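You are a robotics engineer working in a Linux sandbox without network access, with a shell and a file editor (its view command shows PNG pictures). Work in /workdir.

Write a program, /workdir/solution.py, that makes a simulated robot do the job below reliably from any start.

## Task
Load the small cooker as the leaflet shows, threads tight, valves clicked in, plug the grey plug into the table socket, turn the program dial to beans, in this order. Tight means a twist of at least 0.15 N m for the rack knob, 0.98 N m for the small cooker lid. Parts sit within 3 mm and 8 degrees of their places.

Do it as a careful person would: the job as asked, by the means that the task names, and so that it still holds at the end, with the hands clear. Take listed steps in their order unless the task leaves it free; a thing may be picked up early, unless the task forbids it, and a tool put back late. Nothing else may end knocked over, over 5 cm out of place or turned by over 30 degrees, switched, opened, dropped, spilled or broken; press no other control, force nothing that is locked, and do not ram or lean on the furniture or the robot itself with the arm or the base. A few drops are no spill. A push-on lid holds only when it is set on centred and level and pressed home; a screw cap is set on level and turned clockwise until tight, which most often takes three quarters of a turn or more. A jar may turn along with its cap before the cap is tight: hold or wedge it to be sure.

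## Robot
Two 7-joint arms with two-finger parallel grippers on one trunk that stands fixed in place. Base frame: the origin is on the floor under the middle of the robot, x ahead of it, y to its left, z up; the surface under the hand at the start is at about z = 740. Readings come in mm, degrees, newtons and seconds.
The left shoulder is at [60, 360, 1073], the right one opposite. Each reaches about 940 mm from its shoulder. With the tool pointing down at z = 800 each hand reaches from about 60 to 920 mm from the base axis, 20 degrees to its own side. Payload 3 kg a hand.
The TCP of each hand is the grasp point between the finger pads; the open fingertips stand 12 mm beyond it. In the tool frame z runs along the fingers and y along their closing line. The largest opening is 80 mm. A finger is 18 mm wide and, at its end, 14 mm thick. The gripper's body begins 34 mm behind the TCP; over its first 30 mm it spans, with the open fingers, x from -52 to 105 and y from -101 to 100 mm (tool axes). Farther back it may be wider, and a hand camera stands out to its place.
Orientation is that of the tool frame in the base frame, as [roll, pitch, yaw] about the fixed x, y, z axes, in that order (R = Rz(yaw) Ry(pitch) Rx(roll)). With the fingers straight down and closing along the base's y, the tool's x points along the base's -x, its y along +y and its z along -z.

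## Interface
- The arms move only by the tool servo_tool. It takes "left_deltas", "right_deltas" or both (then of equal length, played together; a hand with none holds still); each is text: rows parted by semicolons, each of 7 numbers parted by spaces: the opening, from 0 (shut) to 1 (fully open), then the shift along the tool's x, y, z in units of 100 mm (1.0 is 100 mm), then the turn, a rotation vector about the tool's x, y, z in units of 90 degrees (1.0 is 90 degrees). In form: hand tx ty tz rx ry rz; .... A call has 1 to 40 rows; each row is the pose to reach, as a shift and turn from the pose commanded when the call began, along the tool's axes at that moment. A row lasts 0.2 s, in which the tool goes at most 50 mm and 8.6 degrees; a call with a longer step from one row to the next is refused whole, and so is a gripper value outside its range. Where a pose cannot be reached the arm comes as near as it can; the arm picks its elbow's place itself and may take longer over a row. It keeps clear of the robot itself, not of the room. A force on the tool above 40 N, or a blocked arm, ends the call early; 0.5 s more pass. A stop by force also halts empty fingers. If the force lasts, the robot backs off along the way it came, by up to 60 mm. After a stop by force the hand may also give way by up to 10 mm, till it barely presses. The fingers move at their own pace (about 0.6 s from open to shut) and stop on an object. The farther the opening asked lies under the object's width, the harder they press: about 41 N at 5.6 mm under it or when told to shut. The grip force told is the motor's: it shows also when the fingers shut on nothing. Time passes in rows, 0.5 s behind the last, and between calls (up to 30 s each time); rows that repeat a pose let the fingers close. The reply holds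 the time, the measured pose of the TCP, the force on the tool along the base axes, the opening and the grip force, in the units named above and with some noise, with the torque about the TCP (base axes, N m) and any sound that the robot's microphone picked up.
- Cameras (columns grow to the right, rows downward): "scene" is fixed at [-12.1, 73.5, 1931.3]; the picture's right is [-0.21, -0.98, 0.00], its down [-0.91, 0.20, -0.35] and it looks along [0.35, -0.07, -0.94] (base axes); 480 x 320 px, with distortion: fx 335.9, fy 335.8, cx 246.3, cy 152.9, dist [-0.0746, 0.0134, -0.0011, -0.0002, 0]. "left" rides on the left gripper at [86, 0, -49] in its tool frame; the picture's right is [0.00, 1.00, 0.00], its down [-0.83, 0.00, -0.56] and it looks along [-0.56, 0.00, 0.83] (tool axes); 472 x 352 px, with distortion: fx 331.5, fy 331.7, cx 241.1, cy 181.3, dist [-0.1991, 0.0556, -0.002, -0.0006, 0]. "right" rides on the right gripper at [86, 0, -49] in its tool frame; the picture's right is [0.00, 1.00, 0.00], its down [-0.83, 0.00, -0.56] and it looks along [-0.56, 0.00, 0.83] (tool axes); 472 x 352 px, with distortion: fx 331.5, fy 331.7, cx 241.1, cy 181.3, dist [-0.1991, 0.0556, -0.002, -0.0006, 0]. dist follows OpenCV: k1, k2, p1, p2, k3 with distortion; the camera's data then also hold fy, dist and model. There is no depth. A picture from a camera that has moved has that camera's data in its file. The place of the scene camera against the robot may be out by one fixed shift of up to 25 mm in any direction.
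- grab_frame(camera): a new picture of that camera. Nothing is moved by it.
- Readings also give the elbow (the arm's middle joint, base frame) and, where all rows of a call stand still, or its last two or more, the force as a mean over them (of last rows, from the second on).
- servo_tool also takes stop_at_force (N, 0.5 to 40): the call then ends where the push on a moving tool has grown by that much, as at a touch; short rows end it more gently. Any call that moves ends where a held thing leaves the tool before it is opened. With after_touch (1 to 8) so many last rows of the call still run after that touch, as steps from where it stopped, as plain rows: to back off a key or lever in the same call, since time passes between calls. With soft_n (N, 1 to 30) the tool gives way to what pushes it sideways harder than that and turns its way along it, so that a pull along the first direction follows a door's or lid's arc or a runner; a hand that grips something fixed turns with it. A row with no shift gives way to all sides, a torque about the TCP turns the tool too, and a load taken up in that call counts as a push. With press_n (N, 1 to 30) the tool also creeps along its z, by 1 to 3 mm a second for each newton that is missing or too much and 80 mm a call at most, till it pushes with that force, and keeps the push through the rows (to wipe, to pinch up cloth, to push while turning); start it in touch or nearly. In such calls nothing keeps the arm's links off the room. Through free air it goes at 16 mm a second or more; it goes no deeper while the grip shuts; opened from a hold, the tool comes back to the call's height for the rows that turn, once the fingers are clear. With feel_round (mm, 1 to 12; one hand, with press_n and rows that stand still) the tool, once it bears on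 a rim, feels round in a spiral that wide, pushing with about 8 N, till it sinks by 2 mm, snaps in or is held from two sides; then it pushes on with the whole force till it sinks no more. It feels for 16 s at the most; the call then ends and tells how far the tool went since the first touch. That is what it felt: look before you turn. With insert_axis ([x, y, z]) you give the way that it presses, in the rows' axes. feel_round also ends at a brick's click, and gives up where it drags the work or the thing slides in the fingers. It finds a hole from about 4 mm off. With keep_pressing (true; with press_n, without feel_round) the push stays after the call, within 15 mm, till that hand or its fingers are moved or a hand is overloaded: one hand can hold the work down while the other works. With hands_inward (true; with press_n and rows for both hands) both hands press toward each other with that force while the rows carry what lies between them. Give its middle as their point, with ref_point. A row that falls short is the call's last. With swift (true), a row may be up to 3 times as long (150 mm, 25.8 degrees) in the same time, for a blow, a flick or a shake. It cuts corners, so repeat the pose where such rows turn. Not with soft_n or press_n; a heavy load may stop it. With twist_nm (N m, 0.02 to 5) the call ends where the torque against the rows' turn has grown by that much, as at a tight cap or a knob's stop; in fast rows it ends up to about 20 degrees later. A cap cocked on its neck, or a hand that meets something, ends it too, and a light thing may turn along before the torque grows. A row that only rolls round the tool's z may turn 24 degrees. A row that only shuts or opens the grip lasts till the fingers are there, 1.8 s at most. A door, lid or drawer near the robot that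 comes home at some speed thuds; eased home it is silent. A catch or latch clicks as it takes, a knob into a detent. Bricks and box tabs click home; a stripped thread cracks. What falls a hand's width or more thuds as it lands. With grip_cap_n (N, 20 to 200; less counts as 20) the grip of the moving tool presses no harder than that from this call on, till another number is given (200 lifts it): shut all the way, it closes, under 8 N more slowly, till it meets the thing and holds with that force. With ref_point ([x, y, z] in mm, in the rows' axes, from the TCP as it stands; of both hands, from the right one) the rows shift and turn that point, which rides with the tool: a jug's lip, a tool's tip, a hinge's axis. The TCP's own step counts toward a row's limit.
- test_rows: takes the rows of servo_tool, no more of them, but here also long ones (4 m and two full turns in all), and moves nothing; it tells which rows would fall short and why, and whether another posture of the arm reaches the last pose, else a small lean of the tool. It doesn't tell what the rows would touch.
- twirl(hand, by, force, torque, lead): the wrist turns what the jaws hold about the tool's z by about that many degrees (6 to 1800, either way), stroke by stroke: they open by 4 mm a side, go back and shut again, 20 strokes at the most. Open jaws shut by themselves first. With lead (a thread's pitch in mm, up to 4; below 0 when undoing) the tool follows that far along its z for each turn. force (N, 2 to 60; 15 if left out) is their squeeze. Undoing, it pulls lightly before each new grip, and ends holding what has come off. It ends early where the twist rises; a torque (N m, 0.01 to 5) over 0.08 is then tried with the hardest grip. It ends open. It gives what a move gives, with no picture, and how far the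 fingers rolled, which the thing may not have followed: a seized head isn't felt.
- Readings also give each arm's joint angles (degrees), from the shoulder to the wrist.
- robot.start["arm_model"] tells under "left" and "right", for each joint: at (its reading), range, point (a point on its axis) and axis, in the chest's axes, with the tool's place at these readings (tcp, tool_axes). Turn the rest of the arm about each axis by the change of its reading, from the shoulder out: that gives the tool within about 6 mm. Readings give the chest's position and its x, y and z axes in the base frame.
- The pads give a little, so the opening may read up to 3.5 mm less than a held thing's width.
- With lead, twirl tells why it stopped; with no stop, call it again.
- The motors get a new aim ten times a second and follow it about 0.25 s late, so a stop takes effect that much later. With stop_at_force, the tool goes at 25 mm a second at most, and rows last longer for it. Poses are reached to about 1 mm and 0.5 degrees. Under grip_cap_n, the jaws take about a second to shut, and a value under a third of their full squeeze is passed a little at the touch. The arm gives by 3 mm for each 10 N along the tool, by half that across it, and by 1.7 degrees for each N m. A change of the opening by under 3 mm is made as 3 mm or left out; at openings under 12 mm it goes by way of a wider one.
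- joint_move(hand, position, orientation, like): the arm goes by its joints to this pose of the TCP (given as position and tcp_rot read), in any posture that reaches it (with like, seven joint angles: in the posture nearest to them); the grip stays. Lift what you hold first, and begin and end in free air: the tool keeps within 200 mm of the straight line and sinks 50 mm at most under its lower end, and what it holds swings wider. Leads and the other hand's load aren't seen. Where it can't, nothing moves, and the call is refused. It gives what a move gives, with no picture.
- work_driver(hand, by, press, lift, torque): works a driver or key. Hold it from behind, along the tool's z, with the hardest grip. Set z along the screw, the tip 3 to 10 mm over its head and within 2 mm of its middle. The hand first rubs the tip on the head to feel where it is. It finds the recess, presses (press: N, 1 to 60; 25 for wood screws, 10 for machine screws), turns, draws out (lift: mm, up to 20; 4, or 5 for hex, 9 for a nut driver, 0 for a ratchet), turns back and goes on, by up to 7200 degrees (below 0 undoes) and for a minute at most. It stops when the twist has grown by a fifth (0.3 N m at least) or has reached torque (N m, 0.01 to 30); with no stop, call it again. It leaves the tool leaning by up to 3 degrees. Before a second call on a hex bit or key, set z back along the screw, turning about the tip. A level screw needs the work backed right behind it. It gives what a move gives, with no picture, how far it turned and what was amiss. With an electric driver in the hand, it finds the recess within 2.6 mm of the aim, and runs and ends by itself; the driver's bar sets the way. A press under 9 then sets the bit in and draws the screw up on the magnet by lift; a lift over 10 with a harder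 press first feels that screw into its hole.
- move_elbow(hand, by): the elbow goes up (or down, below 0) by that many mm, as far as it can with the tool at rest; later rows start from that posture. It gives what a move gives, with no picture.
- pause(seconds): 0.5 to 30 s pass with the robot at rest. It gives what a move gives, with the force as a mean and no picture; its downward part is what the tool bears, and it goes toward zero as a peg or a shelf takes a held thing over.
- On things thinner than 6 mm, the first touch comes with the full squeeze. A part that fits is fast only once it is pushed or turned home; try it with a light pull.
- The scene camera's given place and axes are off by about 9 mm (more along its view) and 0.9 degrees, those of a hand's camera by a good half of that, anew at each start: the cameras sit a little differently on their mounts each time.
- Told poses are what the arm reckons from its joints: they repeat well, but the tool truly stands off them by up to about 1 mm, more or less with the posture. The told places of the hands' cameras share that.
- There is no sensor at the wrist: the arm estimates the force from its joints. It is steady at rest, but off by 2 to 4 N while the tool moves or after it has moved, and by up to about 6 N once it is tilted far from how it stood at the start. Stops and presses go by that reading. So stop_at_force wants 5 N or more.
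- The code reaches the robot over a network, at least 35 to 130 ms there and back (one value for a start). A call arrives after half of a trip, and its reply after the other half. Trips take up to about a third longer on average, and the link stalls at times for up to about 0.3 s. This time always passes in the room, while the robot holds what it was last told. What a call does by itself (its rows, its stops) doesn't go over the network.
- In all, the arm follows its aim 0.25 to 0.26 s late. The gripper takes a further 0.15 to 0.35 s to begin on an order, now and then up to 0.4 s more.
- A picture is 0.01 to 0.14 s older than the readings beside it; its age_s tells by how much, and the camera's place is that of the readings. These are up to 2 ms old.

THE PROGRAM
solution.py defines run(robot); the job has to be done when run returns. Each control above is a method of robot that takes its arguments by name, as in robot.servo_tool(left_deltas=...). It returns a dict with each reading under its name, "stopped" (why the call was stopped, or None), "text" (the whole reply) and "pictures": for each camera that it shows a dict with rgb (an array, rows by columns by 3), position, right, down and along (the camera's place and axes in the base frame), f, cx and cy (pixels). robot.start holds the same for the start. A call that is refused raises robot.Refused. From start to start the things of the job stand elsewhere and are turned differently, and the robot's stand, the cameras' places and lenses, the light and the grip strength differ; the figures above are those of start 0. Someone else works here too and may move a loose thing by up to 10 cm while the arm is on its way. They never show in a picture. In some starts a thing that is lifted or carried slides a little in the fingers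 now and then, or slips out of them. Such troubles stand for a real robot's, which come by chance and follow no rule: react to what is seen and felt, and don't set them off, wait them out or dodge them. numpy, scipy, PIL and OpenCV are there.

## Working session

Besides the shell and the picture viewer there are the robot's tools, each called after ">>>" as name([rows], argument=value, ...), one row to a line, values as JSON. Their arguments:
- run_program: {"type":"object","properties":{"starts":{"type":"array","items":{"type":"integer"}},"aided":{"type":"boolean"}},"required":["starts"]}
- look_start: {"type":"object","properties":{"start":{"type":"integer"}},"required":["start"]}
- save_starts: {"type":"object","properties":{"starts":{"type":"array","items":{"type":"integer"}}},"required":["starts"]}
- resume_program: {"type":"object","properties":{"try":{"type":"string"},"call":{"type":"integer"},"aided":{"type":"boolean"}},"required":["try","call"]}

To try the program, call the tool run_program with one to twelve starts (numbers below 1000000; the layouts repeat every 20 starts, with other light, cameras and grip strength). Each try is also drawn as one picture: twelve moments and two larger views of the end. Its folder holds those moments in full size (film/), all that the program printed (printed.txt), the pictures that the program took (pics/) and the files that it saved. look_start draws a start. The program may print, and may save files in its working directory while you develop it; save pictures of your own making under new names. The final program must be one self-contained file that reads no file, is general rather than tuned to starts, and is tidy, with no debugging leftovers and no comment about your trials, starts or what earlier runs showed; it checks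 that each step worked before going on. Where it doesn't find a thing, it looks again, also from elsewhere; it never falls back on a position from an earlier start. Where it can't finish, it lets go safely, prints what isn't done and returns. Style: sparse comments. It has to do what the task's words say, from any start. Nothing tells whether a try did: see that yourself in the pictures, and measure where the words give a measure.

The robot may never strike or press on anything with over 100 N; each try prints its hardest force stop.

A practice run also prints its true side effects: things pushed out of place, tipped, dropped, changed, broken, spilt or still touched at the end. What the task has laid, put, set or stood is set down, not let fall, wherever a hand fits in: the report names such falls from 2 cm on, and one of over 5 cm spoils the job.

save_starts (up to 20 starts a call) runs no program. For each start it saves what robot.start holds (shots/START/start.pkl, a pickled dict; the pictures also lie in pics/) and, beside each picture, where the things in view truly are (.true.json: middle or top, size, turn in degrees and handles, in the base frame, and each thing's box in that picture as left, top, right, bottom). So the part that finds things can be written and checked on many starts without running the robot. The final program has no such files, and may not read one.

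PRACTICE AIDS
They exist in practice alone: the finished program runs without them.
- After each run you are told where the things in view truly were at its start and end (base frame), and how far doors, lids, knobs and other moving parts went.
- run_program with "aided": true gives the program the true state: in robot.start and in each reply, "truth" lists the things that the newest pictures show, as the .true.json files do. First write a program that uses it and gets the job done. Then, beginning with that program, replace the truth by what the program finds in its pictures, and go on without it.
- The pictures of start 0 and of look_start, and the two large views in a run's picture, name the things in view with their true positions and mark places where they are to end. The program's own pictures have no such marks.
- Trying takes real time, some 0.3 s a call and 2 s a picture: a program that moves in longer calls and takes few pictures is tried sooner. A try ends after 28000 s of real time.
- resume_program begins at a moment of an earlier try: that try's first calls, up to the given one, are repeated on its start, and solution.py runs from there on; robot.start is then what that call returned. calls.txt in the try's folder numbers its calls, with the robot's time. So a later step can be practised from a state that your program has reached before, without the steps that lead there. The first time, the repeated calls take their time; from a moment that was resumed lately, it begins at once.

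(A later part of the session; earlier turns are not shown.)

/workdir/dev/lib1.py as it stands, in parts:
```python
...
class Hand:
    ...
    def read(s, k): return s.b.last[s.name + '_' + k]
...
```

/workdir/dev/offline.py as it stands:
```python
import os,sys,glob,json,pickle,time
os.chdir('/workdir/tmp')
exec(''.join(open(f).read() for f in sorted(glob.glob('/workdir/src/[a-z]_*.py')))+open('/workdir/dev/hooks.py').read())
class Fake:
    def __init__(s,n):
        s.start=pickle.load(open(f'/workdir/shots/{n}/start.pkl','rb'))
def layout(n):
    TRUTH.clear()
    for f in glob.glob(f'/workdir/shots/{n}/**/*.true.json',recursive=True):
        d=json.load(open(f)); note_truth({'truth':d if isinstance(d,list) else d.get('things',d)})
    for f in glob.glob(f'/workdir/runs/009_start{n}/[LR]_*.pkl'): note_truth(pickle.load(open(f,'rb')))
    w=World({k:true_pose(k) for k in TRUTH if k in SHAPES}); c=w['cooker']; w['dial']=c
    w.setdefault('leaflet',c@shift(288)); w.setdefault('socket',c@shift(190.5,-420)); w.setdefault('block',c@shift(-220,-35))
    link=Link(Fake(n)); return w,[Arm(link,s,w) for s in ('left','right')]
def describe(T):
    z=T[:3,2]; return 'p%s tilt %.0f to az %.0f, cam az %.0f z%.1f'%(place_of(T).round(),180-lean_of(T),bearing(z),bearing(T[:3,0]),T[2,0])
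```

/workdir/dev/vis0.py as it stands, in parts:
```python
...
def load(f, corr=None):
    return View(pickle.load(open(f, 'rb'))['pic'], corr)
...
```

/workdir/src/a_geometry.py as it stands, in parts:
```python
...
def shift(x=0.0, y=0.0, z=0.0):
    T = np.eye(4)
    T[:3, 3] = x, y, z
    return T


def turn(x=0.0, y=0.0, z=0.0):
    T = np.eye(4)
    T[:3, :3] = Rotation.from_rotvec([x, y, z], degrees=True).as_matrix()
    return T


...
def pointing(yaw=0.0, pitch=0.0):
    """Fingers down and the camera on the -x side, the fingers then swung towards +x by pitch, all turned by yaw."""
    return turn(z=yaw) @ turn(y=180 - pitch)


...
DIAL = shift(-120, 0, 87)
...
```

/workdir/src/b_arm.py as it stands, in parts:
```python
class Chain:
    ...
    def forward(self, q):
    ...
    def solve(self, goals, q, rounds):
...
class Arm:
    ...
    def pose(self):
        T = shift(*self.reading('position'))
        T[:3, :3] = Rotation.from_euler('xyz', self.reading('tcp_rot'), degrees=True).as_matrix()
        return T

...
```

```bash
cd /workdir; cat > dev/lg.sh <<'E'
#!/bin/bash
sed -e 's/; the commanded pose.*//' -e 's/servo_ //' -e 's/the force on the tool changed by as much as was asked/FORCE/' -e "s/'insert_axis': \[[^]]*\]//" -e 's/, /,/g' -e 's/(\(left\|right\) hand)//' /workdir/runs/$1/log.txt | cut -c1-${2:-300}
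E
chmod +x dev/lg.sh; dev/lg.sh 010_start16 | sed -n '10,200p' | sed 's/TRUTH.*\] None None None/   dial/' | cut -c1-200
```

```text
#11 t24 r  p[397.0,-124.0,826.7] r[179.7,-74.7,0.5] F[-1.5,0.0,1.7] M[-0.11,0.09,-0.1] gap 54.9 q[30,20,22,159,-127,79,-7] 
#12 t25 r  p[400.4,-123.9,826.9] r[-178.8,-74.9,-1.4] F[-2.6,0.5,4.5] M[-0.17,0.34,-0.2] gap 54.9 q[30,20,22,159,-127,80,-6] 
#13 t26 r  p[400.5,-124.0,827.0] r[178.6,-75.1,1.6] F[-2.6,0.7,3.0] M[-0.11,0.27,-0.18] gap 54.9 q[30,20,22,159,-128,80,-7] 
       dial 0.0
#15 t28 r  p[424.4,-124.5,827.1] r[114.4,-56.9,61.6] F[-3.3,0.3,2.0] M[-0.01,0.18,-0.14] gap 54.9 q[33,23,19,153,-120,81,-38] 
#16 t29 r  p[425.1,-123.4,827.3] r[114.4,-57.0,61.6] F[-2.8,-0.1,2.0] M[-0.04,0.21,-0.05] gap 54.9 q[33,24,19,153,-120,81,-38] 
#17 t31 r {'stop_at_force': 8} p[450.3,-124.8,826.3] r[113.8,-56.6,62.0] F[-1.5,1.0,0.8] M[-0.14,0.07,-0.24] gap 54.9 q[32,24,17,151,-123,80,-40] 
#18 t33 r {'grip_cap_n': 20} p[450.2,-124.5,826.7] r[113.9,-56.6,61.9] F[-1.1,2.3,1.4] M[-0.12,0.24,-0.32] gap 35.9 q[32,24,17,151,-123,80,-40] 
       dial 0.3
#20 t34 r {'twist_nm': 0.5} p[450.2,-124.5,826.8] r[124.9,-64.9,52.3] F[-1.8,1.5,1.7] M[-0.09,0.25,-0.13] gap 35.9 q[30,23,18,152,-126,78,-30] 
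       dial 9.9
#22 t36 r {'twist_nm': 0.5} p[450.2,-124.5,826.8] r[146.6,-72.4,32.1] F[-1.8,-1.1,2.2] M[-0.11,0.02,-0.41] gap 35.9 q[29,23,18,153,-131,77,-19] 
       dial 20.5
#24 t38 r {'twist_nm': 0.5} p[450.1,-124.5,826.8] r[179.2,-74.8,0.7] F[0.4,-2.8,1.7] M[-0.15,0.21,-0.14] gap 35.9 q[27,22,18,154,-134,76,-9] 
       dial 29.8
#26 t40 r {'twist_nm': 0.5} p[450.1,-124.2,826.6] r[-145.2,-71.9,-33.5] F[-0.8,-2.0,2.0] M[-0.12,0.08,-0.29] gap 35.9 q[26,22,18,155,-138,76,2] 
       dial 40.2
#28 t41 r {'twist_nm': 0.5} p[450.0,-123.9,826.6] r[-125.8,-65.3,-51.6] F[-0.1,-1.6,1.4] M[-0.1,0.05,-0.33] gap 35.9 q[24,22,19,155,-142,77,13] 
       dial 49.8
#30 t43 r {'twist_nm': 0.5} p[449.7,-123.4,826.7] r[-114.1,-56.6,-62.0] F[1.2,-2.6,-3.5] M[-0.17,0.06,-0.27] gap 35.9 q[23,22,19,156,-145,79,24] 
       dial 60.2
#32 t45 r {'twist_nm': 0.5} p[449.7,-123.3,826.7] r[-107.3,-47.8,-67.3] F[-1.9,-2.9,-2.2] M[-0.08,0.29,-0.29] gap 35.9 q[22,23,19,157,-149,81,34] 
       dial 69.9
#34 t47 r  p[449.7,-123.3,826.7] r[-107.3,-47.7,-67.3] F[-2.3,-0.3,2.6] M[-0.11,0.16,-0.03] gap 54.9 q[22,23,19,157,-149,81,34] 
#35 t49 r  p[425.1,-122.8,828.0] r[-107.0,-48.2,-67.0] F[-2.8,1.5,4.9] M[-0.26,0.39,-0.27] gap 54.9 q[24,22,21,160,-146,84,34] 
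       dial 69.9
#37 t52 r  p[424.8,-123.8,827.2] r[104.9,-43.3,69.0] F[-0.5,0.6,3.2] M[0.07,0.33,-0.16] gap 40.1 q[36,25,18,152,-116,84,-53] 
#38 t53 r  p[424.8,-123.8,827.2] r[104.2,-43.2,69.5] F[-1.3,0.7,3.4] M[0.06,0.28,-0.17] gap 40.1 q[36,26,18,152,-116,85,-53] 
#39 t55 r {'stop_at_force': 8} p[450.0,-124.6,827.1] r[104.2,-43.2,69.4] F[-1.3,0.5,1.4] M[-0.14,0.16,-0.07] gap 40.1 q[35,26,16,149,-119,83,-54] 
#40 t58 r {'grip_cap_n': 20} p[449.6,-123.8,826.6] r[104.4,-43.1,69.2] F[-4.4,2.6,1.5] M[-0.1,0.09,-0.13] gap 12.0 q[35,26,16,149,-119,83,-54] 
       dial 75.0
#42 t60 r {'twist_nm': 0.5} p[449.6,-123.8,826.6] r[110.2,-52.0,65.0] F[-3.7,3.5,1.2] M[-0.04,-0.02,-0.11] gap 12.0 q[33,25,16,150,-122,80,-45] 
       dial 84.7
#44 t62 r {'twist_nm': 0.5} p[449.6,-123.9,826.7] r[119.6,-61.2,57.2] F[-6.2,5.9,3.0] M[-0.02,0.15,-0.24] gap 12.0 q[32,24,17,151,-125,78,-34] 
       dial 95.2
#46 t63 r {'twist_nm': 0.5} p[449.6,-123.9,826.7] r[134.4,-68.9,43.7] F[-4.6,5.4,0.7] M[-0.02,0.15,-0.28] gap 12.0 q[30,23,17,152,-128,77,-24] 
       dial 105.1
#48 t65 r {'twist_nm': 0.5} p[449.3,-124.8,826.7] r[160.7,-74.2,18.7] F[-7.3,2.6,-2.3] M[-0.07,0.1,0.03] gap 12.0 q[29,22,17,153,-132,76,-14] 
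       dial 114.8
#50 t66 r {'twist_nm': 0.5} p[449.4,-124.8,826.7] r[-161.1,-74.1,-18.2] F[-7.3,0.8,0.7] M[-0.14,-0.06,-0.17] gap 12.0 q[27,22,18,154,-136,76,-3] 
       dial 125.1
#52 t68 r {'twist_nm': 0.5} p[449.4,-124.8,826.7] r[-134.6,-69.1,-43.4] F[-6.9,-1.4,0.3] M[-0.14,0.34,0.03] gap 12.0 q[26,22,18,155,-140,76,7] 
       dial 134.7
#54 t70 r {'twist_nm': 0.5} p[449.4,-124.5,826.7] r[-118.9,-61.0,-57.8] F[-7.8,0.0,-0.5] M[-0.18,0.25,-0.15] gap 12.0 q[24,22,18,156,-144,78,18] 
       dial 145.1
#56 t72 r {'twist_nm': 0.5} p[449.8,-124.3,827.2] r[-110.5,-52.2,-64.9] F[-11.0,-2.5,-0.7] M[-0.06,0.15,-0.03] gap 12.0 q[23,22,18,157,-147,80,29] 
       dial 155.1
#58 t74 r {'twist_nm': 0.5} p[449.9,-123.8,827.2] r[-104.7,-43.2,-69.3] F[-11.3,-1.5,-0.2] M[-0.26,-0.04,-0.23] gap 12.0 q[22,24,19,157,-150,83,39] 
       dial 164.8
#60 t76 r  p[449.7,-123.8,826.8] r[-104.5,-43.3,-69.5] F[-1.7,0.6,2.0] M[-0.2,-0.03,-0.13] gap 40.1 q[22,24,19,157,-150,83,39] 
#61 t78 r  p[429.6,-122.7,829.2] r[-104.0,-43.0,-69.8] F[-1.4,1.5,2.5] M[-0.11,0.19,-0.28] gap 40.1 q[23,23,21,160,-147,85,40] 
       dial 164.8
#63 t81 r  p[425.0,-123.3,827.1] r[104.6,-43.0,69.5] F[-2.1,1.4,1.9] M[0.08,0.21,-0.26] gap 54.9 q[37,25,18,152,-116,84,-53] 
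#64 t82 r  p[424.6,-123.9,827.0] r[104.6,-43.0,69.0] F[-2.0,2.6,3.0] M[0.05,0.36,-0.32] gap 54.9 q[37,25,18,152,-116,84,-53] 
#65 t84 r {'stop_at_force': 8} p[450.0,-124.7,827.3] r[104.6,-43.0,69.0] F[-1.5,-0.2,1.3] M[0.0,0.08,-0.09] gap 54.9 q[35,26,16,149,-119,82,-54] 
#66 t86 r {'grip_cap_n': 20} p[449.8,-124.3,826.8] r[104.2,-43.0,69.3] F[-1.5,-1.1,1.0] M[0.02,0.07,0.07] gap 35.9 q[35,26,16,149,-119,83,-54] 
       dial 165.5
#68 t88 r {'twist_nm': 0.5} p[449.8,-124.4,826.8] r[110.1,-52.3,65.0] F[-4.1,-1.4,4.1] M[0.09,0.34,-0.04] gap 35.9 q[34,25,16,150,-122,80,-44] 
       dial 175.3
#70 t90 r {'twist_nm': 0.5} p[449.8,-124.3,826.8] r[119.4,-61.3,57.3] F[-4.2,-3.3,3.0] M[-0.02,0.34,-0.09] gap 35.9 q[32,24,16,151,-125,78,-34] 
       dial 185.3
#72 t91 r {'twist_nm': 0.5} p[449.8,-124.3,826.9] r[133.6,-68.8,44.5] F[-5.1,-2.9,2.4] M[-0.05,0.11,-0.34] gap 35.9 q[31,23,16,152,-128,77,-24] 
       dial 194.8
#74 t93 r {'twist_nm': 0.5} p[449.7,-124.0,826.7] r[161.8,-74.1,17.5] F[-4.7,-5.8,1.6] M[0.0,0.05,-0.22] gap 35.9 q[29,22,17,153,-132,76,-14] 
       dial 205.1
#76 t95 r {'twist_nm': 0.5} p[449.6,-124.1,827.6] r[-163.0,-74.3,-16.4] F[-3.6,-5.8,3.2] M[-0.47,0.34,0.01] gap 36.7 q[28,22,17,154,-136,76,-4] 
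       dial 210.0
#78 t98 r {'twist_nm': 0.5} p[449.7,-123.9,827.6] r[-134.0,-69.1,-44.0] F[-6.6,-4.2,5.1] M[-0.45,0.16,-0.01] gap 37.6 q[26,22,17,155,-140,76,8] 
       dial 210.0
#80 t99 r  p[449.7,-123.9,827.6] r[-134.0,-69.1,-44.1] F[-0.9,0.1,1.6] M[-0.09,0.18,0.03] gap 54.7 q[26,22,17,155,-140,76,8] 
#81 t101 r  p[426.9,-122.5,828.0] r[-132.9,-68.5,-45.0] F[0.2,1.2,3.1] M[-0.06,0.29,-0.1] gap 54.7 q[28,21,19,158,-137,78,9] 
       dial 210.0
```

```bash
cd /workdir
cat > dev/t10.py <<'E'
exec(open('/workdir/dev/offline.py').read())
w,arms=layout(0); CH={a.side:a.chain for a in arms}
for f in sorted(glob.glob('/workdir/runs/010_*/calls.pkl')):
    for c,side,a,q0,q1 in pickle.load(open(f,'rb')):
        if c!='servo_tool' or len(a)>1: continue
        rows=np.array([[float(v) for v in r.split()] for r in a[side+'_deltas'].split(';')]); ch=CH[side]
        if np.abs(np.array(q1)-q0).max()<15: continue
        p,R,_,_=ch.forward(np.array([q0])); T0=shift(*p[0]); T0[:3,:3]=R[0]; q=np.array([q0],float)
        for r in rows: q,m=ch.solve(T0@shift(*r[1:4]*100)@turn(*r[4:]*90),q,10)
        print(side[0],len(rows),np.round(q0).astype(int),'->',np.round(q1).astype(int),'mine',q[0].round().astype(int),m.round())
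E
python dev/t10.py
```

```text
l 9 [  4 -26   4 143   2  64   6] -> [ 15 -19  20 127  17  88  30] mine [ 15 -19  20 127  17  88  30] [0.]
l 16 [ 15 -19  20 127  17  88  31] -> [-18 -36 -21 139 -12  76  13] mine [-17 -36 -22 139 -13  76  13] [0.]
r 14 [ 13 -14   8 135   2  58  19] -> [-18 -36 -21 139 -12  75  13] mine [-17 -36 -22 139 -13  76  13] [0.]
r 8 [-64 -62  14 160  31  72 -67] -> [-105  -97   69  174   90  103  -98] mine [-110  -39   91  171  108   46 -119] [0.]
l 8 [ 14 -11   6 134   1  58  19] -> [ 23 -18  14 127  16  88  32] mine [ 23 -18  13 127  15  88  32] [0.]
l 16 [ 23 -18  14 127  15  88  33] -> [-10 -38 -27 139 -17  77  17] mine [-10 -38 -27 139 -17  77  17] [0.]
r 11 [  0 -17   5 132   2  65   4] -> [-25 -35 -16 139  -9  75  10] mine [-25 -35 -16 139  -9  75  10] [0.]
r 40 [-25 -35 -16 139  -9  75  10] -> [  30   20   22  159 -127   79   -7] mine [  30   21   23  159 -127   80   -7] [0.]
r 6 [  30   20   22  159 -128   80   -7] -> [  33   23   19  153 -120   81  -38] mine [  33   23   19  153 -120   81  -39] [0.]
r 14 [  24   22   21  160 -146   84   34] -> [  36   25   18  152 -116   84  -53] mine [  36   25   19  152 -116   85  -53] [0.]
r 14 [  23   23   21  160 -147   85   40] -> [  37   25   18  152 -116   84  -53] mine [  36   25   18  152 -116   84  -53] [1.]
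l 9 [  7 -18   5 129   2  69  11] -> [ 17 -19  18 127  17  88  30] mine [ 17 -19  18 127  17  88  31] [0.]
l 16 [ 17 -18  18 127  17  88  31] -> [-15 -36 -24 139 -14  76  14] mine [-15 -37 -23 139 -14  76  14] [0.]
r 15 [ 14   0   4 109   0  71  18] -> [-16 -36 -22 139 -14  76  14] mine [-15 -37 -23 139 -14  76  14] [0.]
r 21 [-16 -36 -22 139 -14  76  14] -> [ 13  32 -11 116 140   4  47] mine [ 11  32  -9 116 142   3  44] [0.]
r 5 [ 14  33 -11 115 139   4  48] -> [  2  44   3  98 123  -5  59] mine [  2  44   3  98 124  -5  58] [1.]
l 11 [  8   5   5 114   0  61  13] -> [ 20 -18  16 127  16  88  31] mine [ 20 -18  16 127  16  88  31] [0.]
l 16 [ 20 -18  16 127  16  88  31] -> [-14 -37 -24 139 -15  76  15] mine [-13 -37 -25 139 -15  76  15] [0.]
r 12 [  3  -4   1 118   0  66   4] -> [-22 -36 -18 139 -11  76  11] mine [-21 -36 -19 139 -11  75  12] [0.]
r 20 [-22 -36 -18 139 -11  75  11] -> [ 22 -13 -32 163 -14  29 -82] mine [ 23 -13 -33 163 -15  29 -82] [0.]
r 4 [ 27   4 -32 162   8  14 -98] -> [ 26 -11 -36 163 -14  27 -82] mine [ 25 -11 -36 163 -14  27 -82] [0.]
r 15 [ 26 -11 -36 163 -14  27 -82] -> [ 43   9 -16 112   2  59 -99] mine [  47    9  -20  112    4   59 -100] [0.]
r 25 [ 46   9 -17 108   3  64 -42] -> [ 32  24 -31 142  50  75   5] mine [ 32  25 -32 142  50  75   5] [0.]
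r 17 [ 31  25 -30 143  50  74   4] -> [ 28  40 -27  75  57 109  45] mine [ 30  41 -30  75  58 111  45] [0.]
r 17 [ 26  39 -25  74  56 111  47] -> [  9 -47 -40 138 -28  82  28] mine [ 10 -47 -41 137 -29  83  29] [0.]
l 36 [-14 -37 -24 139 -15  76  15] -> [ 53  37   6 110 -90  16 -73] mine [ 54  37   5 110 -90  16 -72] [0.]
l 23 [ 53  39   6 108 -91  16 -72] -> [   8   50   22   59   34   96 -115] mine [   8   51   21   59   34   96 -114] [0.]
l 11 [  4  -3   3 121   0  62   7] -> [ 18 -19  18 127  17  88  31] mine [ 18 -19  18 127  17  88  31] [0.]
l 16 [ 18 -19  18 127  17  88  31] -> [-15 -37 -24 139 -14  76  14] mine [-14 -37 -24 139 -14  76  15] [0.]
r 15 [  9   7   5 103  -1  71  14] -> [-19 -36 -20 139 -12  76  12] mine [-18 -36 -21 139 -12  76  13] [0.]
l 16 [-15 -37 -24 139 -15  76  15] -> [  7  37  -6  85   5  58 -14] mine [  8  37  -9  85   6  58 -15] [0.]
l 13 [  7  38  -6  86   4  57 -14] -> [27 22 -1 88  1 70 10] mine [26 22  0 88  0 70 11] [0.]
l 11 [22 21  0 88  7 68 10] -> [ 13   4   0 139   0  37 -53] mine [ 13   4   0 139   0  36 -53] [0.]
l 14 [ 12   6   1 140   0  35 -53] -> [ 26  30  10  77  -7  78 -22] mine [ 25  28  11  82  -5  71 -24] [0.]
```

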